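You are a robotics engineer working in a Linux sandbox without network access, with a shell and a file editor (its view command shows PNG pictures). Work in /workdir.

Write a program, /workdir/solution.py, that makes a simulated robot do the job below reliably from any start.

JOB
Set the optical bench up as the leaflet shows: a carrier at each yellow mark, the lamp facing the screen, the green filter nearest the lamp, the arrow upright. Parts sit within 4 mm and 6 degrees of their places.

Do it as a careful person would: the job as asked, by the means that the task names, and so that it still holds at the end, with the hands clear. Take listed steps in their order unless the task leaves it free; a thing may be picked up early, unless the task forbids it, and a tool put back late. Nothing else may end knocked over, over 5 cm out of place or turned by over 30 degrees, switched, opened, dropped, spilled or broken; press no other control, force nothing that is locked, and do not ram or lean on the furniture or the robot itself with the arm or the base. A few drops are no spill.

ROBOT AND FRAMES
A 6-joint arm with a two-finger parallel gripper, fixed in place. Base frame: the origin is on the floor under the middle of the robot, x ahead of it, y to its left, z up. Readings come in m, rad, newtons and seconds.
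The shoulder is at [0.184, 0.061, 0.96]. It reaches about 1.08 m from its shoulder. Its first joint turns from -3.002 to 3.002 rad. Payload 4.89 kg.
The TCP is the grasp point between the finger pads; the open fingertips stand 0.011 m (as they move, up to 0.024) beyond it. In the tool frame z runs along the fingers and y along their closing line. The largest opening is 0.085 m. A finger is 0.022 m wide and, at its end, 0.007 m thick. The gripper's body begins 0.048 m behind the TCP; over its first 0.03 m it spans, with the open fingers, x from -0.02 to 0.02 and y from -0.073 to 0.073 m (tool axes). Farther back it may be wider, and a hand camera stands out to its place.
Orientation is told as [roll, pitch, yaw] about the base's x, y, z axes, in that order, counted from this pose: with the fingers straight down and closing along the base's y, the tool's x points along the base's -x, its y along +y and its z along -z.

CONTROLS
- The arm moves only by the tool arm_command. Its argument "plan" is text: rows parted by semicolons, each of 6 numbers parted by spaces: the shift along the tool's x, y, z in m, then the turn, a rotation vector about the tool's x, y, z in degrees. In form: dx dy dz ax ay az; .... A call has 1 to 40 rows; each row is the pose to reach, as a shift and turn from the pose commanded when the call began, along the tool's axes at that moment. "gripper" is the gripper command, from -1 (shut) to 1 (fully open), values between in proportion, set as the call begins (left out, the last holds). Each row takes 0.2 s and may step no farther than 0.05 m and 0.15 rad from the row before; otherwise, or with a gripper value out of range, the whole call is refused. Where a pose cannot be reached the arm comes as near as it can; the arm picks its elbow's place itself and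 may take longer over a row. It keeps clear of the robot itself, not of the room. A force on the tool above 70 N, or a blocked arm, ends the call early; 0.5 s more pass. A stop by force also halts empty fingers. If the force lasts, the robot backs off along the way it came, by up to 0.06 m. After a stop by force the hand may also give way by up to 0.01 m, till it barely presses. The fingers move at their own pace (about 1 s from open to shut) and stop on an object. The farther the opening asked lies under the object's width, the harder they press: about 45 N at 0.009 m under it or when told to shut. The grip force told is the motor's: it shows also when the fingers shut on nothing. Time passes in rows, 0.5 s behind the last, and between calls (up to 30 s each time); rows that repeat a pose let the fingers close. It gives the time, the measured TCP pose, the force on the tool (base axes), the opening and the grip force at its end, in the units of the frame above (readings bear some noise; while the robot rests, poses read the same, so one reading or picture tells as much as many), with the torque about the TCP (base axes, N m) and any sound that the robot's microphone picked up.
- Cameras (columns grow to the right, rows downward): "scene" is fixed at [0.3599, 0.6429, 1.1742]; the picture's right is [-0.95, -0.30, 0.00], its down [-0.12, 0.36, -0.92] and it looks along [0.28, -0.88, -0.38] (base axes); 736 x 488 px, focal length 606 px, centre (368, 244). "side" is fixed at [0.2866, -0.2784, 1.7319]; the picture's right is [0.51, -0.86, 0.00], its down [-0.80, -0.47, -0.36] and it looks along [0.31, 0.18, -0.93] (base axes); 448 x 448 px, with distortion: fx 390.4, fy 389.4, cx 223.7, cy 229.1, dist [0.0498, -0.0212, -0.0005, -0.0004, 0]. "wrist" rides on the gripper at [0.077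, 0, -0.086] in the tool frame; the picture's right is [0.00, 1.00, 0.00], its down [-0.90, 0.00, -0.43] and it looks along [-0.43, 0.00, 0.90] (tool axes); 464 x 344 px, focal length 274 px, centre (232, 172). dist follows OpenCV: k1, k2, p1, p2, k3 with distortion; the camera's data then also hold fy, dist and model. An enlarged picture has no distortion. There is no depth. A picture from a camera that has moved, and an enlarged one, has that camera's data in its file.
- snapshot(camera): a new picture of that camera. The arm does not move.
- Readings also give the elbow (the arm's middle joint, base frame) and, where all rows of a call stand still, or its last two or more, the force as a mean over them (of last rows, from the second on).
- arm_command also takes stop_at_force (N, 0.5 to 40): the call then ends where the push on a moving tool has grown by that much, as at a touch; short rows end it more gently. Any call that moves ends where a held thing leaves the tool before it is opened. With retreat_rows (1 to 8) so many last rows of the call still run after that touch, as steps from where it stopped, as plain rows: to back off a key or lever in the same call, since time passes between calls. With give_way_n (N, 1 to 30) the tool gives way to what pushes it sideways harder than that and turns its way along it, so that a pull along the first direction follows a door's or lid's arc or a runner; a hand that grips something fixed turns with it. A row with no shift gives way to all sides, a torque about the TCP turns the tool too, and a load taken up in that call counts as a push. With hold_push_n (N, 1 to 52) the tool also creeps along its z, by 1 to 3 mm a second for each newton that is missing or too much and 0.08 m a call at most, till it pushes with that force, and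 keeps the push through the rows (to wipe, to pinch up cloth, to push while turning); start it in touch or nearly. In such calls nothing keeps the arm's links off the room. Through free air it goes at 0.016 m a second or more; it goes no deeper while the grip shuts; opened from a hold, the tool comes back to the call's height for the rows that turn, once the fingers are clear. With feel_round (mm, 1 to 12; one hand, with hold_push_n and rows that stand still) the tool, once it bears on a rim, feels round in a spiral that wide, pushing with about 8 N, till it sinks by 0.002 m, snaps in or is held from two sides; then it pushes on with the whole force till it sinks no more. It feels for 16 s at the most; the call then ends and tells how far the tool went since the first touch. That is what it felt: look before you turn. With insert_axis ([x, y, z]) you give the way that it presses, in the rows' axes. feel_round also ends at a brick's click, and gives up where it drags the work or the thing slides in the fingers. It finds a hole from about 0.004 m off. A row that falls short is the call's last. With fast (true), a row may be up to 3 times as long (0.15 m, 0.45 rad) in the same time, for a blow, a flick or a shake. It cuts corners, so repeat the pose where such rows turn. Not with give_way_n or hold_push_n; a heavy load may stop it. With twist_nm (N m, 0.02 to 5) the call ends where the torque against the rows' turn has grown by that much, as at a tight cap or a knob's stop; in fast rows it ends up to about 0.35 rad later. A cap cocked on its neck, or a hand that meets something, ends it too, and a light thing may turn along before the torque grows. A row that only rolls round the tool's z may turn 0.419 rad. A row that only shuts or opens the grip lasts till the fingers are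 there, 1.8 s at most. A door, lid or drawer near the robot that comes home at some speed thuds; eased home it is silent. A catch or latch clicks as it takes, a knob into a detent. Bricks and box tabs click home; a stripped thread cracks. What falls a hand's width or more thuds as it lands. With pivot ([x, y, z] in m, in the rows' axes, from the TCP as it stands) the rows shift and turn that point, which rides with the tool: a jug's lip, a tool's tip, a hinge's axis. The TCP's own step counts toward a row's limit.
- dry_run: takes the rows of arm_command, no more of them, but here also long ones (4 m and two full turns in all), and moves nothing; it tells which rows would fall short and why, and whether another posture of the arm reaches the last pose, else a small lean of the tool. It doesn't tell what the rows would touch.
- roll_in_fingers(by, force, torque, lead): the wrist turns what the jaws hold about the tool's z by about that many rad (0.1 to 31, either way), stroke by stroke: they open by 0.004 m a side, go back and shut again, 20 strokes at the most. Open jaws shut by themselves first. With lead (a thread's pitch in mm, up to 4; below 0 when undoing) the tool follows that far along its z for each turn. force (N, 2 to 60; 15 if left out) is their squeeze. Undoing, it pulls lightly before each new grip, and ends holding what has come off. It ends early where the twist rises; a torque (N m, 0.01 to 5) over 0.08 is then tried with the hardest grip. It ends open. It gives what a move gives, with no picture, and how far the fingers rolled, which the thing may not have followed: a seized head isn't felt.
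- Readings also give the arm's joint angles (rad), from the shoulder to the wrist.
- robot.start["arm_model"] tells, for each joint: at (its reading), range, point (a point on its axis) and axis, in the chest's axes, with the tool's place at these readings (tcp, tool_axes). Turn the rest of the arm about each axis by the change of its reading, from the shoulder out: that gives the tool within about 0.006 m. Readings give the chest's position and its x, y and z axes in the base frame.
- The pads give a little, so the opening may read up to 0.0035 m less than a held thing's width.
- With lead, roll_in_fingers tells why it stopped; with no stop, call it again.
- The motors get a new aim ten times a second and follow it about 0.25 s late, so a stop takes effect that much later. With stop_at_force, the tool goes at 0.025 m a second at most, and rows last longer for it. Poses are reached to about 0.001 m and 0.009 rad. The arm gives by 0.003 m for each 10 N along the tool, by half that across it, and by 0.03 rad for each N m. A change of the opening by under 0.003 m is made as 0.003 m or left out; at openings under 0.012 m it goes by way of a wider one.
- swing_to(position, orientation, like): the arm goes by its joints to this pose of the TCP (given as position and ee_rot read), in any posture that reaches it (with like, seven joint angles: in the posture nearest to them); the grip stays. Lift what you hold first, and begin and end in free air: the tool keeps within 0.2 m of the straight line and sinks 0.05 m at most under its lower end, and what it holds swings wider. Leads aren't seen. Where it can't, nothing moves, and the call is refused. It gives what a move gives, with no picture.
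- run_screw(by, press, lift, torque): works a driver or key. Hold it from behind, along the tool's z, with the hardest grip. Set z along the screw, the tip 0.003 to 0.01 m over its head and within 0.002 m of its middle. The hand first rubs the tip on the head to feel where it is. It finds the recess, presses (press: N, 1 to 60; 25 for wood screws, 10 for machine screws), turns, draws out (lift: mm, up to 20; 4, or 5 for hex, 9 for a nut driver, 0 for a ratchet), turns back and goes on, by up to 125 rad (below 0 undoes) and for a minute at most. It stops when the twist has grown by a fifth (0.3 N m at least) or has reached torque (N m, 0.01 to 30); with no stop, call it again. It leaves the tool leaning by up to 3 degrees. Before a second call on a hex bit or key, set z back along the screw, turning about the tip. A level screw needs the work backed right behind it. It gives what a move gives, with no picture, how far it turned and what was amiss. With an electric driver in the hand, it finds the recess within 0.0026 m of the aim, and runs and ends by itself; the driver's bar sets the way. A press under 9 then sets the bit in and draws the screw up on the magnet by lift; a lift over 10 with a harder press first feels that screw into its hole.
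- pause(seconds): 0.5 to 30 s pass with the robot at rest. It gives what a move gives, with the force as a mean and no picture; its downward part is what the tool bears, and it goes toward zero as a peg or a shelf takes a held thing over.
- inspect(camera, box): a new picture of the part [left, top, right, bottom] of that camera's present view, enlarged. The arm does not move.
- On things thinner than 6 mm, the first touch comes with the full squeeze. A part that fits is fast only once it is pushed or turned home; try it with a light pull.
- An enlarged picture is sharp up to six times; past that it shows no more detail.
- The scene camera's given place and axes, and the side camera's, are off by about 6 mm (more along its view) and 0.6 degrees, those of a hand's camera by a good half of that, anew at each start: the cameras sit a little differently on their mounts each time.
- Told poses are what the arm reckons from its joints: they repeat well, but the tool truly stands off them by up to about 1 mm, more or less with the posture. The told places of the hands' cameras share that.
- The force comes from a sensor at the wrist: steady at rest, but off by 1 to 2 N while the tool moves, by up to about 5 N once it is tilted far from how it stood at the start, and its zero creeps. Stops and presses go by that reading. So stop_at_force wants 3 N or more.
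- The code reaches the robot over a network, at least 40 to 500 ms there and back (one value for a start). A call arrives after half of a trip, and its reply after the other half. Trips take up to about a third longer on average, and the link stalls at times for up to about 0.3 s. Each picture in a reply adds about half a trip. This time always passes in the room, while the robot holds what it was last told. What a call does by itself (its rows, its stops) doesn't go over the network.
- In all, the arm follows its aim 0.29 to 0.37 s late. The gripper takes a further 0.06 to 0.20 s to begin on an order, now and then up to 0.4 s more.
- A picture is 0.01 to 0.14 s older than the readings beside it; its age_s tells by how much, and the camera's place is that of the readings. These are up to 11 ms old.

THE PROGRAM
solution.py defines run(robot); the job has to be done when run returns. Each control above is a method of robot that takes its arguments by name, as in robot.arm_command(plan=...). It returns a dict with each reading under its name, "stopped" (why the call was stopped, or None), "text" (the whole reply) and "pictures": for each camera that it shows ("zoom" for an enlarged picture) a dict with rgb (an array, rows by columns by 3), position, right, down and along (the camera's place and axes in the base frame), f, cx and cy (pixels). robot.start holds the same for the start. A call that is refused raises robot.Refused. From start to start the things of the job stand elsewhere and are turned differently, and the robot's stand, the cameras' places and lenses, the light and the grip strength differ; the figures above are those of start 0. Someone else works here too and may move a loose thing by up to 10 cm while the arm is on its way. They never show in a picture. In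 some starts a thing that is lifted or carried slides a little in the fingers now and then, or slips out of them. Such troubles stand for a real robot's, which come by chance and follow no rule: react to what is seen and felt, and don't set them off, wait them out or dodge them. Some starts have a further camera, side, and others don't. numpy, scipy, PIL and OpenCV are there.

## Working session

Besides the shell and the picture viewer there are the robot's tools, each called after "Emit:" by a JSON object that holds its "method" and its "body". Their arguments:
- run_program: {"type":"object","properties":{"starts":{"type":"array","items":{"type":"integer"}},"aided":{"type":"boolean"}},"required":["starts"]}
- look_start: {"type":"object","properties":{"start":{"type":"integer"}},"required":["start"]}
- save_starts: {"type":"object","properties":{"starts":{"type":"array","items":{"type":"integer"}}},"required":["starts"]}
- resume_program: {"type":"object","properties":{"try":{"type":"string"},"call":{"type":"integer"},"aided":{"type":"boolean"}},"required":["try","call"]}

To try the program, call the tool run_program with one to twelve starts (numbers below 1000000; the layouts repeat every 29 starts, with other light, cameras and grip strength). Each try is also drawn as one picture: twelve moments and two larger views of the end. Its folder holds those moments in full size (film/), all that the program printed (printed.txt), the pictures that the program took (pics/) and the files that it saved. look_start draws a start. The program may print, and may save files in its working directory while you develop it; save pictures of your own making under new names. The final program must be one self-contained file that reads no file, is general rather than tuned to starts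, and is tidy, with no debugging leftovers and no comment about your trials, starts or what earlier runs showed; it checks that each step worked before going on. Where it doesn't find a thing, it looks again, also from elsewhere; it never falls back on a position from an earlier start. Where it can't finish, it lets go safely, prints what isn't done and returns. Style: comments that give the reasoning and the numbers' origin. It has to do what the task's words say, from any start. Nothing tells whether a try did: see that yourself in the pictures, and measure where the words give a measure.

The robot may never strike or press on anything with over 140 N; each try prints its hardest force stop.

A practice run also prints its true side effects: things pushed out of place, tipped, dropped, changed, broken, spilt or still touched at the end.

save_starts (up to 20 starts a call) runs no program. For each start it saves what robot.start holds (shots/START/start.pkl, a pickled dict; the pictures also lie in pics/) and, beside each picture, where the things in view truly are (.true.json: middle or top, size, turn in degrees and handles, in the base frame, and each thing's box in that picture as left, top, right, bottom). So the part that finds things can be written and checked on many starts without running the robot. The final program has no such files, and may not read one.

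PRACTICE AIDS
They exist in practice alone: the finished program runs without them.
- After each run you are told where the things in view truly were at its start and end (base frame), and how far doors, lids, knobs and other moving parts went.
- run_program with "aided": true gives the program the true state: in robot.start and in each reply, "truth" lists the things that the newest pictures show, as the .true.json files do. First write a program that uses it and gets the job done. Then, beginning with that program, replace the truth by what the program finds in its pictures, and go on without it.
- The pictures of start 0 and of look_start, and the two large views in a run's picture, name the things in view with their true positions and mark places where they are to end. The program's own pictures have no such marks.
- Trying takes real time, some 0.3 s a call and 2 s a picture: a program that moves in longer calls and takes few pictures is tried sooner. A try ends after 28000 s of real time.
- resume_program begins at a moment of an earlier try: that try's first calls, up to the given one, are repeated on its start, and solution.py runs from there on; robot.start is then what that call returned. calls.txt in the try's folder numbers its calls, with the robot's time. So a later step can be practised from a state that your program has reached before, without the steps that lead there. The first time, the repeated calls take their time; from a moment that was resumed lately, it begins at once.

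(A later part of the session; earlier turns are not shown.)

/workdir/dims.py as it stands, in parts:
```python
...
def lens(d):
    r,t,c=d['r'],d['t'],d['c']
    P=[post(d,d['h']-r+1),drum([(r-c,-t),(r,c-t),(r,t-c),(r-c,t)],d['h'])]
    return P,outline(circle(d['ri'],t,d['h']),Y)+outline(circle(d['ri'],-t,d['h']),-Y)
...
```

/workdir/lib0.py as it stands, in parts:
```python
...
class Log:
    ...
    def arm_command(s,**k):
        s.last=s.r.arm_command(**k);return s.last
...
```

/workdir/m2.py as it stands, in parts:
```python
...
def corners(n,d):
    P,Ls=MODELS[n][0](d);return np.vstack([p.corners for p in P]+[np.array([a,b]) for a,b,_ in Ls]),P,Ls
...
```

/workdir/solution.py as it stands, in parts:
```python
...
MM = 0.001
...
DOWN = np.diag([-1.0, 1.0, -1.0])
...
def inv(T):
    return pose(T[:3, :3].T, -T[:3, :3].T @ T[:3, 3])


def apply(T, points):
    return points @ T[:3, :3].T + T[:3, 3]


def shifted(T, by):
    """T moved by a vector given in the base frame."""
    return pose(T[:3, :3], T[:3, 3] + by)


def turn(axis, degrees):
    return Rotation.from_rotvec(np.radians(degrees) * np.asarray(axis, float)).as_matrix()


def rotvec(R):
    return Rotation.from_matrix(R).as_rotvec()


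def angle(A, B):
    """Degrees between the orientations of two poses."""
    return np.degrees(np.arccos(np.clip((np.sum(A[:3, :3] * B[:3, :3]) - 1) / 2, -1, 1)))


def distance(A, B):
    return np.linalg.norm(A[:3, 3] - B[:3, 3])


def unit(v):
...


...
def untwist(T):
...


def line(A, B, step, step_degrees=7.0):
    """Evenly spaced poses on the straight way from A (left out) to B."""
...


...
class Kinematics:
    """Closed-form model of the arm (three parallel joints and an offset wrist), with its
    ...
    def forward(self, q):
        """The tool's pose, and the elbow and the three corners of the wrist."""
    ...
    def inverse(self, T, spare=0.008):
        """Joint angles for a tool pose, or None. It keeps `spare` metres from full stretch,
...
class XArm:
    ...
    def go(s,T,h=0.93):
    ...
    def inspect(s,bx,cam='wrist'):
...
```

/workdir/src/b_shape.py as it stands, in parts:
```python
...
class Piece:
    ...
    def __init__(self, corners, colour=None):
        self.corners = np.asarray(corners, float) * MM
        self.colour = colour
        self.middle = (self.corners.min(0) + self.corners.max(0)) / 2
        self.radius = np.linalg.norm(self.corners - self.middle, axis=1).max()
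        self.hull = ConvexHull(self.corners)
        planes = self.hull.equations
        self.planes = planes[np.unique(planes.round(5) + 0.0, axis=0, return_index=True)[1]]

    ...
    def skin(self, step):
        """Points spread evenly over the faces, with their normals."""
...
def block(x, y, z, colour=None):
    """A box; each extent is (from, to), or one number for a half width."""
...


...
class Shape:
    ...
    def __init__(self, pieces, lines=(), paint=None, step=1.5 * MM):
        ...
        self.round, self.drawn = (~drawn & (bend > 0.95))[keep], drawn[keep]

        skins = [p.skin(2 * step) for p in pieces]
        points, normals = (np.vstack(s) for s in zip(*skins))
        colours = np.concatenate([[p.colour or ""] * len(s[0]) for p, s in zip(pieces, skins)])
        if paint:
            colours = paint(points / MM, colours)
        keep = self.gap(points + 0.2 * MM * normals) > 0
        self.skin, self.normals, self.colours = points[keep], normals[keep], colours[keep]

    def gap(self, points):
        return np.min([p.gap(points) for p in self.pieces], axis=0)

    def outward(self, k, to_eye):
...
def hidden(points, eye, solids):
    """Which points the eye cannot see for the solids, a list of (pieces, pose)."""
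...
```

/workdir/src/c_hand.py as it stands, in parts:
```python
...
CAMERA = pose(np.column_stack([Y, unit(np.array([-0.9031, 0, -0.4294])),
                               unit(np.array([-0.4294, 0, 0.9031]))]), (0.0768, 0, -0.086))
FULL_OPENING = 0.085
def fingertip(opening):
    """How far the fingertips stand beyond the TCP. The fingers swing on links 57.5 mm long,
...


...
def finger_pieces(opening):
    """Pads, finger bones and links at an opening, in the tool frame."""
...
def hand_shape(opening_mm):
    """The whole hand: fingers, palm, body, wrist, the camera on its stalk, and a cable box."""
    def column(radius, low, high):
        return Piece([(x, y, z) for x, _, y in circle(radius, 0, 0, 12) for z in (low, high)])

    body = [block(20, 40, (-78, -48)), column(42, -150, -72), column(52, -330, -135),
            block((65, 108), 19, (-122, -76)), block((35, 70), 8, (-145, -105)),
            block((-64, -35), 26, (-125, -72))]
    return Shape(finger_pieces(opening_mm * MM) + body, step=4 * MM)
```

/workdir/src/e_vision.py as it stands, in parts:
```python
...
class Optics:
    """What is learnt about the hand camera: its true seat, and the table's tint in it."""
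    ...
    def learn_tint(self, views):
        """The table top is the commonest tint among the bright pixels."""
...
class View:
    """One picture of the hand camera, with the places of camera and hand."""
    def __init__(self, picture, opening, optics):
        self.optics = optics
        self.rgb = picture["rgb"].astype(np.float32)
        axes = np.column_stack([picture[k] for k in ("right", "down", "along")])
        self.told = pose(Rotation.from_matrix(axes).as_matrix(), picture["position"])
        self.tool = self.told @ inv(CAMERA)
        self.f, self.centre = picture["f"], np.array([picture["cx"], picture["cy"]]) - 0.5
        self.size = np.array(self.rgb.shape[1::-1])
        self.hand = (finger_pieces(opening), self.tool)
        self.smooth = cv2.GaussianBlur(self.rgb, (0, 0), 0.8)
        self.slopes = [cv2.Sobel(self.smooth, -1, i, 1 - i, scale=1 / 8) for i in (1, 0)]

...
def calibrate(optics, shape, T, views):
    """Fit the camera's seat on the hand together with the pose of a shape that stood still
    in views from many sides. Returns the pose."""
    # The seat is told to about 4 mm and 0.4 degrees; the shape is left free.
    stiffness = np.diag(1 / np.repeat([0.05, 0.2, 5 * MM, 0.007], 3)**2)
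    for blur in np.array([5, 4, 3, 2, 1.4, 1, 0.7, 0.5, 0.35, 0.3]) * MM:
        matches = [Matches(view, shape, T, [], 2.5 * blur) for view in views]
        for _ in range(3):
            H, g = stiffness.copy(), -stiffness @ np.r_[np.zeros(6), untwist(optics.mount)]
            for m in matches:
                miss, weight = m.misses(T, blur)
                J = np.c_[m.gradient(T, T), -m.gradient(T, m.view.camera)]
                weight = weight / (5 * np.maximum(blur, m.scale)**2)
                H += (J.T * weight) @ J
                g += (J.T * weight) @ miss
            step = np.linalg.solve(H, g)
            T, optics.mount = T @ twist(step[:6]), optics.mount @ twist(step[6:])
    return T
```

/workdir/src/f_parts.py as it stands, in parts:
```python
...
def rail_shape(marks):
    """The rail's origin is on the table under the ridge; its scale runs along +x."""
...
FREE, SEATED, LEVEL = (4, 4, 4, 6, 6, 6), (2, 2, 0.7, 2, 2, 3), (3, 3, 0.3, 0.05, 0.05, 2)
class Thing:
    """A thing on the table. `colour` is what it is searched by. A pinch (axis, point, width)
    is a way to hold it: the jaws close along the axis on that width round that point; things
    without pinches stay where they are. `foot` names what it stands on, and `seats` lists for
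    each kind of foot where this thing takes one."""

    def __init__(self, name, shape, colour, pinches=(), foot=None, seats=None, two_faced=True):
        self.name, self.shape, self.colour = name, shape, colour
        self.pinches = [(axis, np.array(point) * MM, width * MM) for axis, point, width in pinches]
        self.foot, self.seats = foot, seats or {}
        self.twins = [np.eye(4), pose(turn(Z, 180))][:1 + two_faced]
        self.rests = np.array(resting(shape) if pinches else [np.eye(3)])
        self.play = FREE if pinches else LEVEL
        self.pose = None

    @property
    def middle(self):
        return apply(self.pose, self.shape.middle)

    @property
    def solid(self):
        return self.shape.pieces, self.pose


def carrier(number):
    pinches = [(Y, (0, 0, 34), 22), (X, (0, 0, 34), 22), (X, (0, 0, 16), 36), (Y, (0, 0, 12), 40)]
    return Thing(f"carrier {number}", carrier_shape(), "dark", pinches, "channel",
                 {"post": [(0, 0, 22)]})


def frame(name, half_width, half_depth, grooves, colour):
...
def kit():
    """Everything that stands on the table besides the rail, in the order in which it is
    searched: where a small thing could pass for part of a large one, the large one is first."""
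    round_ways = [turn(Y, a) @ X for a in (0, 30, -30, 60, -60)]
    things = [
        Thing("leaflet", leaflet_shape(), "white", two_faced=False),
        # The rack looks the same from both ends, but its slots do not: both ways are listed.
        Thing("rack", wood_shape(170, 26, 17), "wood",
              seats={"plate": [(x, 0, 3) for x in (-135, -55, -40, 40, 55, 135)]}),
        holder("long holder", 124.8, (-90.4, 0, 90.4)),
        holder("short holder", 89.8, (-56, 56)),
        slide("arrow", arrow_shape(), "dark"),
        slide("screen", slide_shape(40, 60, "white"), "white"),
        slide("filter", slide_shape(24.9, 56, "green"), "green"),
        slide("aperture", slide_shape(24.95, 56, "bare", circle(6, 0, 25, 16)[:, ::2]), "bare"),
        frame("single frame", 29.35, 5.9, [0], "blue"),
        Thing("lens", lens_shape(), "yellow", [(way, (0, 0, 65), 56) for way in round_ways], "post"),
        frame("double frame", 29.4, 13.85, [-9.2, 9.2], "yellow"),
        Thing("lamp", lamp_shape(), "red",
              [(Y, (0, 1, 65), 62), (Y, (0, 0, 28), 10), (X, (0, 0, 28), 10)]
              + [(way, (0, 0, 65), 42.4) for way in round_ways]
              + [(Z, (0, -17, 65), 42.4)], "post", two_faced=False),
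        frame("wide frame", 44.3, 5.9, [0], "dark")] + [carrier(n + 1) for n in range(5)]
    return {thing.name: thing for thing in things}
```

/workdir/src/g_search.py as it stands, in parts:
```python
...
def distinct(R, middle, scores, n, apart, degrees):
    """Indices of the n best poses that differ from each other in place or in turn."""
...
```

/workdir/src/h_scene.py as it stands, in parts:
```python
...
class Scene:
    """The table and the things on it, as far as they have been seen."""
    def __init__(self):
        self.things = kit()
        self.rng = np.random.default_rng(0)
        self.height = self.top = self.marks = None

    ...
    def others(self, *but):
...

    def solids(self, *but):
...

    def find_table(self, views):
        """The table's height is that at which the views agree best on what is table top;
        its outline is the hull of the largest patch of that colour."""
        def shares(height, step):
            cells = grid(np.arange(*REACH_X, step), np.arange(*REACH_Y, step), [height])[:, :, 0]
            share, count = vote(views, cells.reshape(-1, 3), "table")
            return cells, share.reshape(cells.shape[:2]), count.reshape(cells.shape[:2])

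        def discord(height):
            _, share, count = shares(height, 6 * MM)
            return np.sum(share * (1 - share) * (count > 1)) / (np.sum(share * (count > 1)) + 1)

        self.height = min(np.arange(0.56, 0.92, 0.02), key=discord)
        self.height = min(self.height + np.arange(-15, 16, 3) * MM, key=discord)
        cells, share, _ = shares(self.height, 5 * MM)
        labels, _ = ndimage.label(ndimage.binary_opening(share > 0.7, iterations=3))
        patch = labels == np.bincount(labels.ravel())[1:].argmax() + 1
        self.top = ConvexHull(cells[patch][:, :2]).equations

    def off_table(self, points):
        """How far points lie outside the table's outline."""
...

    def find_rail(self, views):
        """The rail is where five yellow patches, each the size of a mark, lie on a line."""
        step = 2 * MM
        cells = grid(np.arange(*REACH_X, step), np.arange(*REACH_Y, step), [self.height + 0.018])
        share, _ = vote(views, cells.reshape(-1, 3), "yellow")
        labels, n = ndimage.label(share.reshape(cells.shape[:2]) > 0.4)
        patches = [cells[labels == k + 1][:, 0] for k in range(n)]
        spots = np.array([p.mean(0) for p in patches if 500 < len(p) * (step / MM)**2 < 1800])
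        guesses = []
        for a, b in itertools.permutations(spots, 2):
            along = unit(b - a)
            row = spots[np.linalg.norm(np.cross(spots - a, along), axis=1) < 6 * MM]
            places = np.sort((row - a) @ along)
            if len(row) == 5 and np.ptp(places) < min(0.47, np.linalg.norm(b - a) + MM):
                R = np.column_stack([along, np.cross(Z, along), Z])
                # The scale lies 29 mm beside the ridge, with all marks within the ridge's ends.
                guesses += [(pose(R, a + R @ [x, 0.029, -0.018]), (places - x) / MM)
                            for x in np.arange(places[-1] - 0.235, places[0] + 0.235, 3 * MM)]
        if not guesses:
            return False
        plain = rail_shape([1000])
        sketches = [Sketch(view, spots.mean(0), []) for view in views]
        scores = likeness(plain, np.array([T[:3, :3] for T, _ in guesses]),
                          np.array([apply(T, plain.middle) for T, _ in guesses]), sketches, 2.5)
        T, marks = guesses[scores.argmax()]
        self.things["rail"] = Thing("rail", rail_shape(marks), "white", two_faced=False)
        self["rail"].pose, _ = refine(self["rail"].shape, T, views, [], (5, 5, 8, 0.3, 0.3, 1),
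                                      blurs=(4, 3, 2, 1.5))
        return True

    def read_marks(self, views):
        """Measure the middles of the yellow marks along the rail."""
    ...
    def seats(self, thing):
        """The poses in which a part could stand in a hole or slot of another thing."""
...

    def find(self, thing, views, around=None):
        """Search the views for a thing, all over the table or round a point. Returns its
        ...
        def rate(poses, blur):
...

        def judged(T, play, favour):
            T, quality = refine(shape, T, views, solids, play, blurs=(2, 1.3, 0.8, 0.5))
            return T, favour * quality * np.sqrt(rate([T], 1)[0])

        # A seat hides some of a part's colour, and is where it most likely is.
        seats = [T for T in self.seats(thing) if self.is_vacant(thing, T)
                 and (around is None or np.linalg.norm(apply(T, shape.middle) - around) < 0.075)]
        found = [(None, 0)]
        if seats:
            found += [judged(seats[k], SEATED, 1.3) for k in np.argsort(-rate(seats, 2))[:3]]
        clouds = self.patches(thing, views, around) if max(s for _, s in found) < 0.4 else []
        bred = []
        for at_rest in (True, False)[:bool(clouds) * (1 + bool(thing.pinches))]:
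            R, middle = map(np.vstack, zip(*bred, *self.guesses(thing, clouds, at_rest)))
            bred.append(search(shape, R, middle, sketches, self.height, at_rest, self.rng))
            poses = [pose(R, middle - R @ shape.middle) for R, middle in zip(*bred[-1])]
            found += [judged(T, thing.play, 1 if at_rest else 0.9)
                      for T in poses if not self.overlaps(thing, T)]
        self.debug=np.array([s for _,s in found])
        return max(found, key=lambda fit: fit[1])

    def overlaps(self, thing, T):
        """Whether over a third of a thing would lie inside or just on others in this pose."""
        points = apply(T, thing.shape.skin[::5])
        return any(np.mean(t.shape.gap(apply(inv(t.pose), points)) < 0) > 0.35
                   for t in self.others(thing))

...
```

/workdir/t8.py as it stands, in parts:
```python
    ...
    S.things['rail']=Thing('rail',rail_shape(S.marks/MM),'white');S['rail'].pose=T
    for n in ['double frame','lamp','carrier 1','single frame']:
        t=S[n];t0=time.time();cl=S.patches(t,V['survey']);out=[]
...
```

View /tmp/a.png

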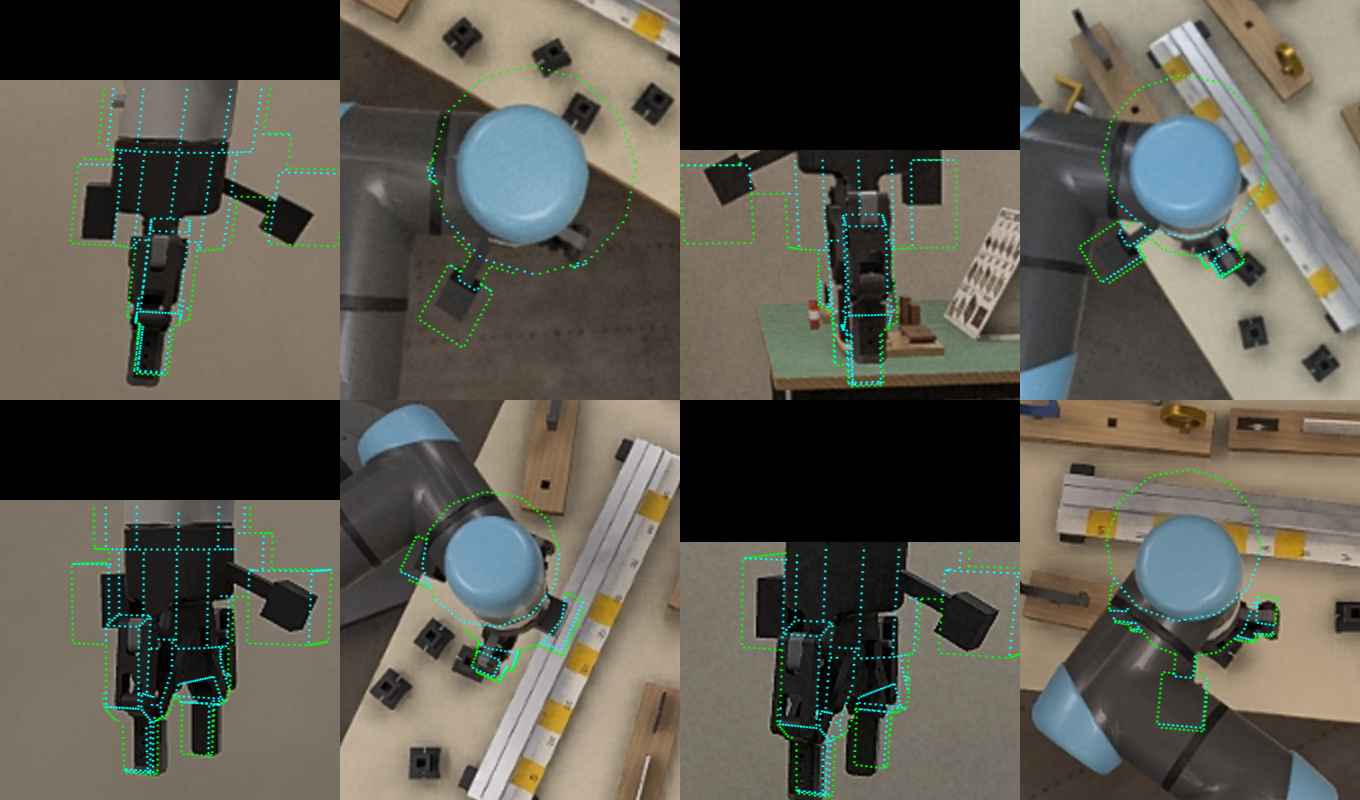

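```bash
cd /workdir; python3 - <<'E'
s=open('src/c_hand.py').read()
s=s.replace('''column(52, -330, -135),
            block((65, 108), 19, (-122, -76)), block((35, 70), 8, (-145, -105)),
            block((-64, -35), 26, (-125, -72))]''','''column(48, -300, -135),
            block((66, 104), 17, (-120, -79)), block((35, 70), 8, (-140, -105)),
            block((-60, -35), 24, (-122, -76))]''')
open('src/c_hand.py','w').write(s)

s=open('src/b_shape.py').read()
s=s.replace('''        self.middle = (self.corners.min(0) + self.corners.max(0)) / 2
        self.radius = np.linalg.norm(self.corners - self.middle, axis=1).max()
        edges =''','''        self.low, self.high = self.corners.min(0), self.corners.max(0)
        self.middle = (self.low + self.high) / 2
        self.radius = np.linalg.norm(self.corners - self.middle, axis=1).max()
        edges =''')
s=s.replace('''        self.skin, self.normals, self.colours = points[keep], normals[keep], colours[keep]
''','''        self.skin, self.normals, self.colours = points[keep], normals[keep], colours[keep]
        points = np.vstack([self.corners, self.points])
        self.probes = points[np.unique(np.round(points / (2.5 * MM)), axis=0, return_index=True)[1]]
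''')
s+='''

FAR = 0.025     # gaps wider than this are not worked out


def separation(a, A, b, B):
    """The gap between two shapes at their poses: a's edges against b, b's corners against a."""
    relative, least = inv(B) @ A, FAR
    if np.linalg.norm(apply(relative, a.middle) - b.middle) < a.radius + b.radius + FAR:
        for shape, points in (b, apply(relative, a.probes)), (a, apply(inv(relative), b.corners)):
            points = points[((points > shape.low - FAR) & (points < shape.high + FAR)).all(1)]
            if len(points):
                least = min(least, shape.gap(points).min())
    return least
'''
s=s.replace('''        return np.min([p.gap(points) for p in self.pieces], axis=0)
''','''        heights = self.planes[:, :3] @ points.T + self.planes[:, 3:]
        return np.min([part.max(0) for part in np.split(heights, self.splits)], axis=0)
''').replace('''        self.low, self.high =''','''        self.planes = np.vstack([p.planes for p in pieces])
        self.splits = np.cumsum([len(p.planes) for p in pieces])[:-1]
        self.low, self.high =''')
open('src/b_shape.py','w').write(s)

s=open('src/h_scene.py').read()
s=s.replace('''        its outline is the hull of the largest patch of that colour."""''','''        its outline is the hull of the large patches of that colour."""''')
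s=s.replace('''    def find_table(self, views):''','''    def find_table(self, views, height=None):''')
s=s.replace('''        self.height = min(np.arange(0.56, 0.92, 0.02), key=discord)
        self.height = min(self.height + np.arange(-15, 16, 3) * MM, key=discord)
        cells, share, _ = shares(self.height, 5 * MM)
        labels, _ = ndimage.label(ndimage.binary_opening(share > 0.7, iterations=3))
        patch = labels == np.bincount(labels.ravel())[1:].argmax() + 1
        self.top = ConvexHull(cells[patch][:, :2]).equations
''','''        if height is None:
            height = min(np.arange(0.56, 0.92, 0.02), key=discord)
            height = min(height + np.arange(-15, 16, 3) * MM, key=discord)
        cells, share, _ = shares(height, 5 * MM)
        labels, _ = ndimage.label(ndimage.binary_opening(share > 0.7, iterations=3))
        sizes = np.bincount(labels.ravel())
        patches = (labels > 0) & (sizes[labels] > 0.05 * sizes[1:].max())
        self.height, self.top = height, ConvexHull(cells[patches][:, :2]).equations
        room = ndimage.distance_transform_edt(patches) * 5 * MM
        self.bare = cells[::4, ::4][room[::4, ::4] > 0.04]
''').replace("self.height = self.top = self.marks = None","self.height = self.top = self.bare = self.marks = None")
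s=s.replace("(5, 5, 8, 0.3, 0.3, 1),\n                                      blurs=(4, 3, 2, 1.5))","(8, 8, 15, 0.1, 0.1, 1),\n                                      blurs=(8, 6, 5, 4, 3, 2, 1.5))")
s=s.replace('''        self.debug=np.array([s for _,s in found])
        return max(found, key=lambda fit: fit[1])
''','''        best = max(found, key=lambda fit: fit[1])[0]
        if best is not None and thing.lookalikes:
            poses = [best @ change for change in thing.lookalikes]
            found += [judged(poses[k], thing.play, 1) for k in np.argsort(-rate(poses, 1.5))[:3]]
        return max(found, key=lambda fit: fit[1])
''')
s=s.replace('''        found = [(None, 0)]
''','''        found = [(None, 0) if thing.pose is None else judged(thing.pose, thing.play, 1.1)]
''').replace("if max(s for _, s in found) < 0.4 else []","if max(s for _, s in found) < 0.45 else []")
open('src/h_scene.py','w').write(s)

s=open('src/f_parts.py').read()
s=s.replace('''    each kind of foot where this thing takes one."""

    def __init__(self, name, shape, colour, pinches=(), foot=None, seats=None, two_faced=True):''','''    each kind of foot where this thing takes one. `lookalikes` are turns of it that change
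    little in a picture."""

    def __init__(self, name, shape, colour, pinches=(), foot=None, seats=None, lookalikes=(),
                 two_faced=True):''').replace("self.foot, self.seats = foot, seats or {}","self.foot, self.seats, self.lookalikes = foot, seats or {}, lookalikes")
s=s.replace('''{"post": [(0, 0, 22)]})''','''{"post": [(0, 0, 22)]}, [pose(turn(Z, 90))])''')
s=s.replace('''    things = [
''','''    axis = pose(p=(0, 0, 0.065))
    rolls = [axis @ pose(turn(Y, a)) @ inv(axis) for a in range(8, 360, 8)]
    things = [
''').replace('''for way in round_ways], "post"),''','''for way in round_ways], "post",
              lookalikes=rolls),''').replace('''"post", two_faced''','''"post", lookalikes=rolls, two_faced''')
open('src/f_parts.py','w').write(s)

s=open('src/e_vision.py').read()
s=s.replace("np.array([5, 4, 3, 2, 1.4, 1, 0.7, 0.5, 0.35, 0.3])","np.array([7, 6, 5, 4, 3, 2.5, 2, 1.4, 1, 0.7, 0.5, 0.35, 0.3])")
s=s.replace("self.hand = (finger_pieces(opening), self.tool)","self.hand = (finger_pieces(round(opening, 3)), self.tool)")
open('src/e_vision.py','w').write(s)
E
cat > src/i_plan.py <<'E'


# ---------------------------------------------------------------- planning grips and ways

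class Grip:
    """A way to hold a part: the tool's pose in the part's frame, and the width between the
    pads. `rank` is 0 for the surest pinch, deep between the pads."""

    def __init__(self, tool, point, width, rank):
        self.tool, self.point, self.width, self.rank = tool, point, width, rank

    def opened(self, room):
        """The opening that leaves this much room on each side. The jaws reach openings under
        12 mm only by way of wider ones."""
        return float(np.clip(self.width + 2 * room, 0.013, FULL_OPENING))


@functools.lru_cache(maxsize=None)
def grips(thing):
    """All of a part's pinches, from every side and at several depths, where the nearly closed
    hand is clear of the rest of the part."""
    found = []
    for rank, (axis, point, width) in enumerate(thing.pinches):
        hand = hand_shape(round(width / MM) + 4)
        square_on = unit(np.cross(axis, X if abs(axis @ X) < 0.5 else Y))
        for degrees, sign in itertools.product(np.arange(0, 360, 7.5), (1, -1)):
            z = turn(axis, degrees) @ square_on
            R = np.column_stack([np.cross(sign * axis, z), sign * axis, z])
            for depth, bite in enumerate(np.array([14, 10, 7, 4]) * MM):
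                tool = pose(R, point + z * (bite - fingertip(width)))
                if separation(hand, tool, thing.shape, np.eye(4)) > 1.2 * MM:
                    found.append(Grip(tool, point, width, rank + 0.4 * depth))
    return found


def lean(tool):
    """Degrees between the fingers and straight down."""
    return np.degrees(np.arccos(np.clip(-tool[2, 2], -1, 1)))


def backed(tool, by):
    return shifted(tool, -by * tool[:3, 2])


RUN_UP = 0.05       # the straight part of the way to and from a grip: longer than any post


class Planner:
    """Chooses grips, looks and ways that the arm reaches and that keep clear of the scene."""

    def __init__(self, model, scene):
        self.model, self.scene = model, scene

    def clearance(self, tool, opening, but=None, load=None):
        """The least gap between the arm and the table or the things `but` one; below zero
        where the arm cannot go. `load` is a part with its pose in the tool frame."""
        q = self.model.inverse(tool)
        if q is None:
            return -1
        but = load[0] if load else but
        movers = [(hand_shape(round(opening / MM)), tool)]
        movers += [(load[0].shape, tool @ load[1])] if load else []
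        wrist = self.model.forward(q)[1][1:]        # three housings of 60 mm radius
        least = min([apply(T, shape.corners)[:, 2].min() for shape, T in movers]
                    + [wrist[:, 2].min() - 0.06]) - self.scene.height
        for other in self.scene.others(but):
            if least > 0:
                least = min(least, other.shape.gap(apply(inv(other.pose), wrist)).min() - 0.06,
                            *(separation(*mover, other.shape, other.pose) for mover in movers))
        return min(least, FAR)

    def comfort(self, thing, T, grip, room):
        """The least gap that the hand keeps at the part in pose T: coming or leaving along
        the fingers, `room` open on each side, and closed on it while it is raised."""
        tool, wide, least = T @ grip.tool, grip.opened(room), FAR
        stages = [(tool, grip.width), (tool, wide)]
        stages += [(backed(tool, by), wide) for by in (0.012, 0.027, RUN_UP)]
        stages += [(shifted(tool, by * Z), grip.width) for by in (0.02, RUN_UP)]
        for at, opening in stages:
            least = min(least, self.clearance(at, opening, but=thing))
            if least < 1.5 * MM:
                return -1
        hand = hand_shape(round(wide / MM))
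        own = min(separation(hand, backed(grip.tool, by), thing.shape, np.eye(4))
                  for by in (0, 0.012, 0.027))
        return least if own > 1.5 * MM else -1

    def way_out(self, thing, T):
        """The direction in which a part is lifted: up its own axis out of a seat, else as
        nearly straight up as what hangs over it allows."""
        if T[2, 2] > 0.99:
            return T[:3, 2]

        def room(way):
            return min(separation(thing.shape, shifted(T, by * way), t.shape, t.pose)
                       for t in self.scene.others(thing) for by in (0.015, 0.03, 0.05, 0.075))

        ways = [Z] + [turn(Z, a) @ turn(X, b) @ Z for b in (25, 50) for a in range(0, 360, 45)]
        return max(ways, key=lambda way: min(room(way), 5 * MM) + MM * way[2])

    def handover(self, thing, start, goals, most_lean, known):
        """The cheapest grip that takes a part from its pose to one of the goals, as (cost,
        grip, room at the start, goal, room at the goal), or None. `known` keeps the checks."""
        def fit(T, grip):
            """The cost of tight quarters at one end, and the room to open the jaws by."""
            key = T.tobytes(), id(grip)
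            if key not in known:
                known[key] = np.inf, None
                for room, cost in (8 * MM, 0), (4 * MM, 0.5):
                    gap = self.comfort(thing, T, grip, room)
                    cost += 2 * max(0, 1 - gap / (5 * MM)) if gap > 0 else np.inf
                    known[key] = min(known[key], (cost, room), key=lambda option: option[0])
                    if cost < 0.5:
                        break
            return known[key]

        options = []
        every = grips(thing)
        tools = np.array([g.tool[:3, :3] for g in every])
        for goal in goals:
            costs = np.array([g.rank for g in every])
            for T in start, goal:
                _, slope, down = (T[2, :3] @ tools).T
                leans = np.degrees(np.arccos(np.clip(-down, -1, 1)))
                costs += np.where(leans < most_lean, (leans / 33)**2 + 8 * slope**2, np.inf)
            options += [(costs[k], every[k], goal) for k in np.flatnonzero(costs < 16)]
        best = None
        for cost, grip, goal in sorted(options, key=lambda option: option[0]):
            if best and cost >= best[0]:
                break
            if any(self.model.inverse(T @ grip.tool) is None for T in (start, goal)):
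                continue
            cost += self.awkwardness(thing, grip, start, goal)
            rooms = []
            for T in start, goal:
                if cost < (best[0] if best else np.inf):
                    extra, room = fit(T, grip)
                    cost, rooms = cost + extra, rooms + [room]
            if cost < (best[0] if best else np.inf):
                best = cost, grip, rooms[0], goal, rooms[1]
        return best

    def awkwardness(self, thing, grip, start, goal):
        """Extra cost for a long turn of the wrist, and for a round part whose post the camera
        would not see: nothing else shows how such a part is turned in the jaws."""
        spin = sum(abs(self.model.inverse(T @ grip.tool)[5]) for T in (start, goal))
        eye = (grip.tool @ CAMERA)[:3, 3]
        blind = thing.shape.round.any() and hidden(
            np.array([[0, 0, 0.008]]) + 0.008 * unit(eye), eye, [(thing.shape.pieces, np.eye(4))])[0]
        return 0.03 * spin + 4 * blind

    def free_spots(self, thing):
        """Places on the bare table for laying a part down: roomy, and at an easy reach."""
        spots = self.scene.bare
        room = np.min([t.shape.gap(apply(inv(t.pose), spots + 0.015 * Z))
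                       for t in self.scene.others(thing)], axis=0)
        room = np.minimum(room, -self.scene.off_table(spots))
        reach = np.linalg.norm((spots - self.model.base)[:, :2], axis=1)
        merit = np.where(room > 0.055, np.minimum(room, 0.11) - 0.15 * np.abs(reach - 0.62) + 1, -1)
        return spots[distinct(np.tile(np.eye(3), (len(spots), 1, 1)), spots, merit, 2, 0.12, 1)]

    def lying(self, thing):
        """Poses in which a part could be laid down: on its broadest sides, turned any way."""
        shape = thing.shape
        heights = -(thing.rests[:, 2] @ (shape.corners - shape.middle).T).min(1)
        return [pose(turn(Z, yaw) @ R, spot + height * Z - turn(Z, yaw) @ R @ shape.middle)
                for spot in self.free_spots(thing) for R, height in zip(thing.rests, heights)
                if height < 1.45 * heights.min() for yaw in range(0, 360, 30)]

    def next_move(self, thing, goals):
        """The next handover towards the goals: straight there if the hand need not lean far
        for that, else to a place on the table from which it need not."""
        known = {}
        direct = self.handover(thing, thing.pose, goals, 62, known)
        if direct and direct[0] < 7:
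            return direct
        best, least = direct, direct[0] - 2 if direct else np.inf
        onward = [(self.handover(thing, T, goals, 55, known), T) for T in self.lying(thing)]
        for second, T in sorted((o for o in onward if o[0]), key=lambda o: o[0][0]):
            first = second[0] < least and self.handover(thing, thing.pose, [T], 62, known)
            if first and max(first[0], second[0]) + 0.2 * first[0] < least:
                best, least = first, max(first[0], second[0]) + 0.2 * first[0]
        return best

    def raised(self, tool, height):
        """A tool pose moved up to a height, and drawn in as far as the arm's reach needs."""
        tool = shifted(tool, max(0, height - tool[2, 3]) * Z)
        inward = unit((self.model.base - tool[:3, 3]) * [1, 1, 0])
        for _ in range(30):
            if self.model.inverse(tool) is not None:
                return tool
            tool = shifted(tool, 0.01 * inward)
        return None

    def arc(self, A, B):
        """Poses on the way from A to B on which all joints turn evenly, 35 mm apart at most."""
        qa, qb = self.model.inverse(A), self.model.inverse(B)
        path = [A]
        for share in np.linspace(0, 1, int(np.abs(qb - qa).sum() / 0.02) + 2):
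            T = self.model.forward(qa + (qb - qa) * share)[0]
            if distance(T, path[-1]) > 0.022 or angle(T, path[-1]) > 6:
                path.append(T)
        return path[1:] + line(path[-1], B, 0.035)

    def route(self, start, goal, opening, load=None):
        """The lowest way between two poses in free air that keeps 20 mm from everything,
        except near its ends. None if there is none."""
        ends = [(T, max(self.clearance(T, opening, load=load), 0)) for T in (start, goal)]

        def clear(T):
            need = min([0.02] + [gap - MM + 0.25 * distance(T, end) for end, gap in ends])
            return need <= 0 or self.clearance(T, opening, load=load) >= need

        low, high = sorted([start[2, 3], goal[2, 3]])
        for height in [low, *(high + np.arange(0, 0.25, 0.025))]:
            A, B = self.raised(start, height), self.raised(goal, height)
            if A is None or B is None:
                continue
            # The arm lags its aim and would cut the corners: a repeated pose lets it catch up.
            path = line(start, A, 0.035) + [A] if distance(start, A) > MM else []
            path += self.arc(A, B) + ([B] + line(B, goal, 0.025) if distance(B, goal) > MM else [])
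            if all(map(clear, path)):
                return path
        return None

    def looks(self, point, points, n, solids, start, distance_to=0.23):
        """n tool poses that show the points round `point` from sides as different as the
        arm's reach and the solids in the way allow, in an order that keeps the way short."""
        outward = np.degrees(np.arctan2(*(point - self.model.base)[1::-1]))
        upright = turn(Z, outward) @ DOWN
        sight = unit(CAMERA[:3, :3] @ [0, -0.22, 1])     # through the picture above the fingers
        options = []
        for tilt, around in [(0, 0), *itertools.product((22, 42, 58), range(0, 360, 45))]:
            way = turn(Z, outward + around) @ turn(Y, tilt) @ -Z
            R = Rotation.align_vectors([way], [upright @ sight])[0].as_matrix() @ upright
            eye = point - distance_to * way
            tool = pose(R, eye - R @ CAMERA[:3, 3])
            if lean(tool) < 62 and self.clearance(tool, FULL_OPENING) > 0.02:
                shown = 1 - hidden(points, eye, solids).mean()
                options.append((tool, way, shown**2 * (0.8 if tilt == 58 else 1)))
        chosen = []
        while options and len(chosen) < n:
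            def merit(option):
                apart = min([np.arccos(min(1, option[1] @ c[1])) for c in chosen]
                            or [1 - abs(option[1][2] + 0.75)])
                return min(apart, 1.1) * option[2] - 0.0003 * lean(option[0])

            chosen.append(options.pop(int(np.argmax([merit(o) for o in options]))))
        return min(itertools.permutations([c[0] for c in chosen]), key=lambda order: sum(
            distance(a, b) for a, b in zip((start, *order), order)))
E
cat > src/j_arm.py <<'E'


# ---------------------------------------------------------------- driving the arm

class Trouble(Exception):
    """A step did not go as it should; the job looks again and tries anew."""


class Arm:
    """The robot's controls in terms of poses. All poses are in the frame in which the hand
    camera's place is told; the tool's readings differ from that by a small fixed shift."""

    def __init__(self, robot):
        self.robot, self.model, self.optics = robot, Kinematics(robot.start), Optics()
        self.lens = robot.start["pictures"]["wrist"]
        self.shifts = []
        self.read(robot.start)
        self.view(self.lens)

    def read(self, reply):
        self.told = pose(Rotation.from_euler("xyz", reply["ee_rot"]).as_matrix() @ DOWN,
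                         reply["position"])
        self.opening, self.squeeze = reply["finger_gap"], reply["finger_force"]

    @property
    def pose(self):
        return shifted(self.told, np.mean(self.shifts, 0))

    def view(self, picture):
        view = View(picture, self.opening, self.optics)
        self.shifts.append(view.tool[:3, 3] - self.told[:3, 3])
        return view

    def picture(self, points=None):
        """A picture of the hand camera, enlarged to the given points."""
        size = np.array(self.lens["rgb"].shape[1::-1])
        low, high = np.zeros(2), size
        if points is not None:
            local = apply(inv(self.pose @ CAMERA), points)
            pixels = local[:, :2] / np.maximum(local[:, 2:], 0.02) * self.lens["f"] + size / 2
            pixels = np.clip(pixels, 0, size)
            span = size * np.clip(np.max((np.ptp(pixels, axis=0) + 24) / size), 0.2, 1)
            low = np.clip((pixels.min(0) + pixels.max(0) - span) / 2, 0, size - span)
            high = low + span
        box = [int(v) for v in (*low, *high)]
        return self.view(self.robot.inspect(camera="wrist", box=box)["pictures"]["zoom"])

    def follow(self, path, opening=None, touch=None):
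        """Move through the poses; the jaws set off for `opening` at once. With `touch`, stop
        at a push of so many newtons. Returns whether the arm got to the end."""
        options = {} if touch is None else {"stop_at_force": touch}
        if opening is not None:
            options["gripper"] = float(np.clip(2 * opening / FULL_OPENING - 1, -1, 1))
        for first in range(0, len(path), 40):
            # Rows count from the last aim, which the arm holds to about a millimetre. Counting
            # them from the measured pose instead takes that error out again with each call.
            rows = [untwist(inv(self.pose) @ T) for T in path[first:first + 40]]
            plan = "; ".join(" ".join(f"{v:.5f}" for v in (*row[:3], *np.degrees(row[3:])))
                             for row in rows)
            try:
                reply = self.robot.arm_command(plan=plan, **options)
            except self.robot.Refused as refusal:
                raise Trouble(f"a move was refused: {refusal}") from refusal
            self.read(reply)
            if reply["stopped"] or distance(self.pose, path[first:first + 40][-1]) > 0.006:
                return False
        return True

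    def settle(self, goal, within=0.25 * MM):
        """Take out what is left between the tool and a pose next to it."""
        for _ in range(3):
            if distance(self.pose, goal) > within or angle(self.pose, goal) > 0.3:
                self.follow(line(self.pose, goal, 0.003, 2))

    def jaws(self, opening):
        self.follow([self.pose], opening)
E
cat > src/k_job.py <<'E'


# ---------------------------------------------------------------- the job

# The leaflet's steps in their order: each part, and what it goes onto or into.
STEPS = [(f"carrier {n}", "rail") for n in range(1, 6)] + [
    ("lamp", "carrier 1"), ("double frame", "carrier 2"), ("single frame", "carrier 3"),
    ("lens", "carrier 4"), ("wide frame", "carrier 5"), ("filter", "double frame"),
    ("arrow", "double frame"), ("aperture", "single frame"), ("screen", "wide frame")]

# How deep each kind of foot goes in, and the push (N) that counts as meeting something.
DEPTH = {"channel": 0.012, "post": 0.022, "plate": 0.038}
TOUCH = 5


class Job:
    def __init__(self, robot):
        self.arm, self.scene = Arm(robot), Scene()
        self.planner = Planner(self.arm.model, self.scene)
        self.part = self.grip = self.held = None    # what the hand holds, how, and its pose there

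    # ------------------------------------------------------------ moving and looking

    def travel(self, goal, opening=None):
        """Go to a pose through free air."""
        load = (self.part, self.held) if self.part else None
        widest = max(self.arm.opening, opening or 0)
        path = self.planner.route(self.arm.pose, goal, widest, load)
        if path is None:
            raise Trouble("no free way")
        if not self.arm.follow(path + [goal], opening):
            raise Trouble("the arm was stopped on its way")

    def overview(self):
        """Pictures of the whole table from two arcs round the robot, 0.2 m above its shoulder;
        they show each spot from at least two sides."""
        base, views = self.arm.model.base, []
        for radius, tilt, bearings in [(0.47, 8, np.linspace(38, -57, 6)),
                                       (0.76, 3, np.linspace(-57, 27, 8))]:
            for bearing in bearings:
                R = turn(Z, bearing)
                goal = pose(R @ turn(Y, tilt) @ DOWN, base + R @ [radius, 0, 0.19])
                if self.scene.height is None:
                    above = self.planner.raised(self.arm.pose, goal[2, 3])
                    path = line(self.arm.pose, above, 0.035) + self.planner.arc(above, goal)
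                    self.arm.follow(path + [goal], FULL_OPENING)
                else:
                    self.travel(goal, FULL_OPENING)
                views.append(self.arm.picture())
        return views

    def close_ups(self, thing, points, n=3, distance_to=0.23):
        """Enlarged pictures of some points of a thing, from n sides."""
        middle = (points.min(0) + points.max(0)) / 2
        some = points[::len(points) // 60 + 1]
        views = []
        for tool in self.planner.looks(middle, some, n, self.scene.solids(thing), self.arm.pose,
                                       distance_to):
            self.travel(tool, FULL_OPENING)
            views.append(self.arm.picture(middle + 1.15 * (points - middle)))
        return views

    def get_bearings(self):
        """Find the table and the rail, measure the camera's seat on it, and find the rest."""
        scene = self.scene
        views = []
        for _ in range(3):
            views += self.overview()
            self.arm.optics.learn_tint(views)
            scene.find_table(views)
            if scene.find_rail(views):
                break
        else:
            raise Trouble("the rail is not to be seen")
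        scene.height = scene["rail"].pose[2, 3]
        scene["leaflet"].pose = scene.find(scene["leaflet"], views)[0]
        rail = scene["rail"]
        end = apply(rail.pose, rail.shape.skin[rail.shape.skin[:, 0] < -0.13])
        ends = self.close_ups(rail, end, 6, 0.28)
        for _ in range(2):
            rail.pose = calibrate(self.arm.optics, rail.shape, rail.pose, views + ends)
            if not scene.read_marks(views):
                raise Trouble("the rail's marks are not to be made out")
        scene.find_table(views, rail.pose[2, 3])
        self.take_stock(views)
        # The carriers are alike: number them along the rail, which keeps their ways short.
        carriers = [scene[name] for name, base in STEPS if base == "rail"]
        found = sorted((c.pose for c in carriers if c.pose is not None),
                       key=lambda T: (inv(rail.pose) @ T)[0, 3])
        for carrier, T in itertools.zip_longest(carriers, found):
            carrier.pose = T

    def take_stock(self, views):
        """Check each thing against an overview, and search for those that have gone."""
        scene = self.scene
        for thing in scene.others():
            if not scene.confirms(thing, views):
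                thing.pose = None
        for thing in scene.things.values():
            if thing.pose is None:
                T, score = scene.find(thing, views)
                thing.pose = T if score > 0.15 else None

    def examine(self, thing):
        """Measure a part's pose from close by. If it is not there, look for it all over."""
        for _ in range(5):
            if thing.pose is None:
                self.take_stock(self.overview())
                continue
            expected = thing.middle
            views = self.close_ups(thing, apply(thing.pose, thing.shape.skin))
            T, score = self.scene.find(thing, views, expected)
            thing.pose = T if score > 0.25 else None
            if thing.pose is not None:
                thing.pose, quality = refine(thing.shape, T, views, self.scene.solids(thing), FREE,
                                             blurs=(0.6, 0.4, 0.3))
                if quality > 0.5 and np.linalg.norm(thing.middle - expected) < 0.02:
                    return views
        raise Trouble(f"the {thing.name} is not to be found")

    # ------------------------------------------------------------ places

    def goals(self, part, base):
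        """The poses in which a part is at its place, given where its base is now."""
        rail = self.scene["rail"].pose
        along = unit(rail[:3, 0] * [1, 1, 0])
        level = np.column_stack([along, np.cross(Z, along), Z])
        if part.foot == "channel":
            T = pose(level, apply(rail, np.array([self.scene.marks[int(part.name[-1]) - 1], 0, 0.022])))
        elif part.foot == "post":
            # The part's +y, which is where the lamp shines, points up the scale to the screen.
            T = pose(level @ turn(Z, -90), apply(base.pose, np.array(base.seats["post"][0]) * MM))
        else:
            grooves = sorted((base.pose @ pose(p=np.array(seat) * MM) for seat in base.seats["plate"]),
                             key=lambda T: T[:3, 3] @ along)
            T = grooves[0] if part.name == "filter" else grooves[-1]
        return [T @ twin for twin in part.twins]

    def misplacement(self, part, base):
        """How far a part is from its place, as a share of the 4 mm and 6 degrees allowed."""
        return min(max(np.linalg.norm(apply(T, part.shape.middle) - part.middle) / 0.004,
                       angle(T, part.pose) / 6) for T in self.goals(part, base))

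    # ------------------------------------------------------------ picking and placing

    def pick(self, part, grip, room, views):
        """Take a part and lift it clear. It is looked at again just before the jaws go round
        it, since it may have been moved."""
        arm, scene = self.arm, self.scene
        self.travel(backed(part.pose @ grip.tool, RUN_UP), grip.opened(room))
        for back in (RUN_UP, 0):
            view = arm.picture(apply(part.pose, part.shape.corners))
            T, quality = refine(part.shape, part.pose, [view], scene.solids(part),
                                (0.7, 0.7, 0.4, 0.4, 0.4, 0.5), blurs=(1, 0.6, 0.35))
            if quality < 0.35:
                arm.follow(line(arm.pose, backed(arm.pose, RUN_UP - back), 0.01))
                raise Trouble(f"the {part.name} is no longer where it was")
            part.pose = T
            if back and not arm.follow(line(arm.pose, T @ grip.tool, 0.005), touch=TOUCH):
                arm.follow(line(arm.pose, backed(T @ grip.tool, RUN_UP), 0.01))
                raise Trouble(f"the hand met something on its way to the {part.name}")
        arm.settle(part.pose @ grip.tool, 0.5 * MM)
        arm.jaws(grip.width - 0.009)
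        if not -0.0045 < arm.opening - grip.width < 0.003:
            self.let_go(grip.opened(room))
            raise Trouble(f"the jaws did not close squarely on the {part.name}")
        self.part, self.grip, self.held = part, grip, inv(arm.pose) @ part.pose
        up = shifted(arm.pose, RUN_UP * self.planner.way_out(part, part.pose))
        if not arm.follow(line(arm.pose, up, 0.005), touch=20):
            raise Trouble(f"the {part.name} did not come up")
        self.sight()

    def let_go(self, opening):
        """Open the jaws and draw the hand back along the fingers."""
        self.arm.jaws(opening)
        self.part = None
        self.arm.follow(line(self.arm.pose, backed(self.arm.pose, RUN_UP), 0.008))

    def sight(self, base=None):
        """Measure how the part sits in the jaws, and in the same picture where its base is:
        what the camera gets wrong about the one, it gets wrong about the other."""
        arm, part, scene = self.arm, self.part, self.scene
        if arm.opening < self.grip.width - 0.005:
            raise Trouble(f"the {part.name} has slipped out")
        part.pose = arm.pose @ self.held
        points = apply(part.pose, part.shape.corners)
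        if base is not None:
            below = points - DEPTH[part.foot] * Z - 0.02 * Z
            points = np.vstack([points, below])
        view = arm.picture(points)
        # Between flat pads a part can only slide, and turn about the closing line.
        jaws = pose(view.tool[:3, :3], apply(part.pose, self.grip.point))
        T, quality = refine(part.shape, part.pose, [view], scene.solids(part),
                            (1.5, 0.6, 1.5, 1.5, 3, 2), jaws, blurs=(2.5, 1.5, 1, 0.6, 0.35, 0.25))
        if quality < 0.35:
            raise Trouble(f"the {part.name} is not to be seen in the jaws")
        part.pose, self.held = T, inv(arm.pose) @ T
        if base is not None and base.pinches:
            T, quality = refine(base.shape, base.pose, [view], scene.solids(base),
                                (0.7, 0.7, 0.3, 0.4, 0.4, 0.6), blurs=(1, 0.6, 0.35, 0.25))
            if quality > 0.35:
                base.pose = T

    def insert(self, base, goal):
        """Lower the held part onto its base. Where it stands up on a rim, lift it, look again
        and try a little to one side."""
        arm, part = self.arm, self.part
        depth = DEPTH[part.foot]

        def tool(height, aside=(0, 0)):
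            T = min(self.goals(part, base), key=lambda T: angle(T, goal))
            return T @ pose(p=(*aside, height)) @ inv(self.held)

        self.travel(tool(depth + 0.014))
        self.sight(base)
        for aside in np.array([(0, 0), (0, 0), (0, 1), (0, -1), (1, 0), (-1, 0), (0, 2), (0, -2)]) * 0.6 * MM:
            arm.follow(line(arm.pose, tool(depth + 0.003), 0.004, 2))
            self.sight(base)
            arm.settle(tool(depth + 0.003, aside))
            entered, home = tool(depth - 0.004, aside), tool(0.001, aside)
            arm.follow(line(arm.pose, entered, 0.001) + line(entered, home, 0.003)
                       + line(home, tool(-0.0015, aside), 0.0005), touch=TOUCH)
            short = (inv(goal) @ arm.pose @ self.held)[2, 3]
            print('   short', round(short*1000,2))
            if short < 0.003:
                part.pose = arm.pose @ self.held
                return
            arm.follow(line(arm.pose, shifted(arm.pose, (depth + 0.004 - short) * Z), 0.004))
        raise Trouble(f"the {part.name} does not go in")

    def lay_down(self, goal):
        """Lower the held part until it touches the table."""
        arm = self.arm
        self.travel(shifted(goal, 0.02 * Z) @ inv(self.held))
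        self.sight()
        near, through = (shifted(goal, by * Z) @ inv(self.held) for by in (0.003, -0.003))
        arm.follow(line(arm.pose, near, 0.004, 2) + line(near, through, 0.0006), touch=4)
        self.part.pose = arm.pose @ self.held

    def fit(self, part, base):
        """Bring a part to its place, by way of the table if it has to be gripped anew."""
        for _ in range(8):
            try:
                views = self.examine(part)
                if self.misplacement(part, base) < 0.8:
                    return True
                goals = self.goals(part, base)
                move = self.planner.next_move(part, goals)
                if move is None:
                    raise Trouble(f"no grip on the {part.name} is free")
                _, grip, room, goal, room_after = move
                self.pick(part, grip, room, views)
                if any(goal is T for T in goals):
                    self.insert(base, goal)
                else:
                    self.lay_down(goal)
                self.let_go(grip.opened(room_after))
            except Trouble as trouble:
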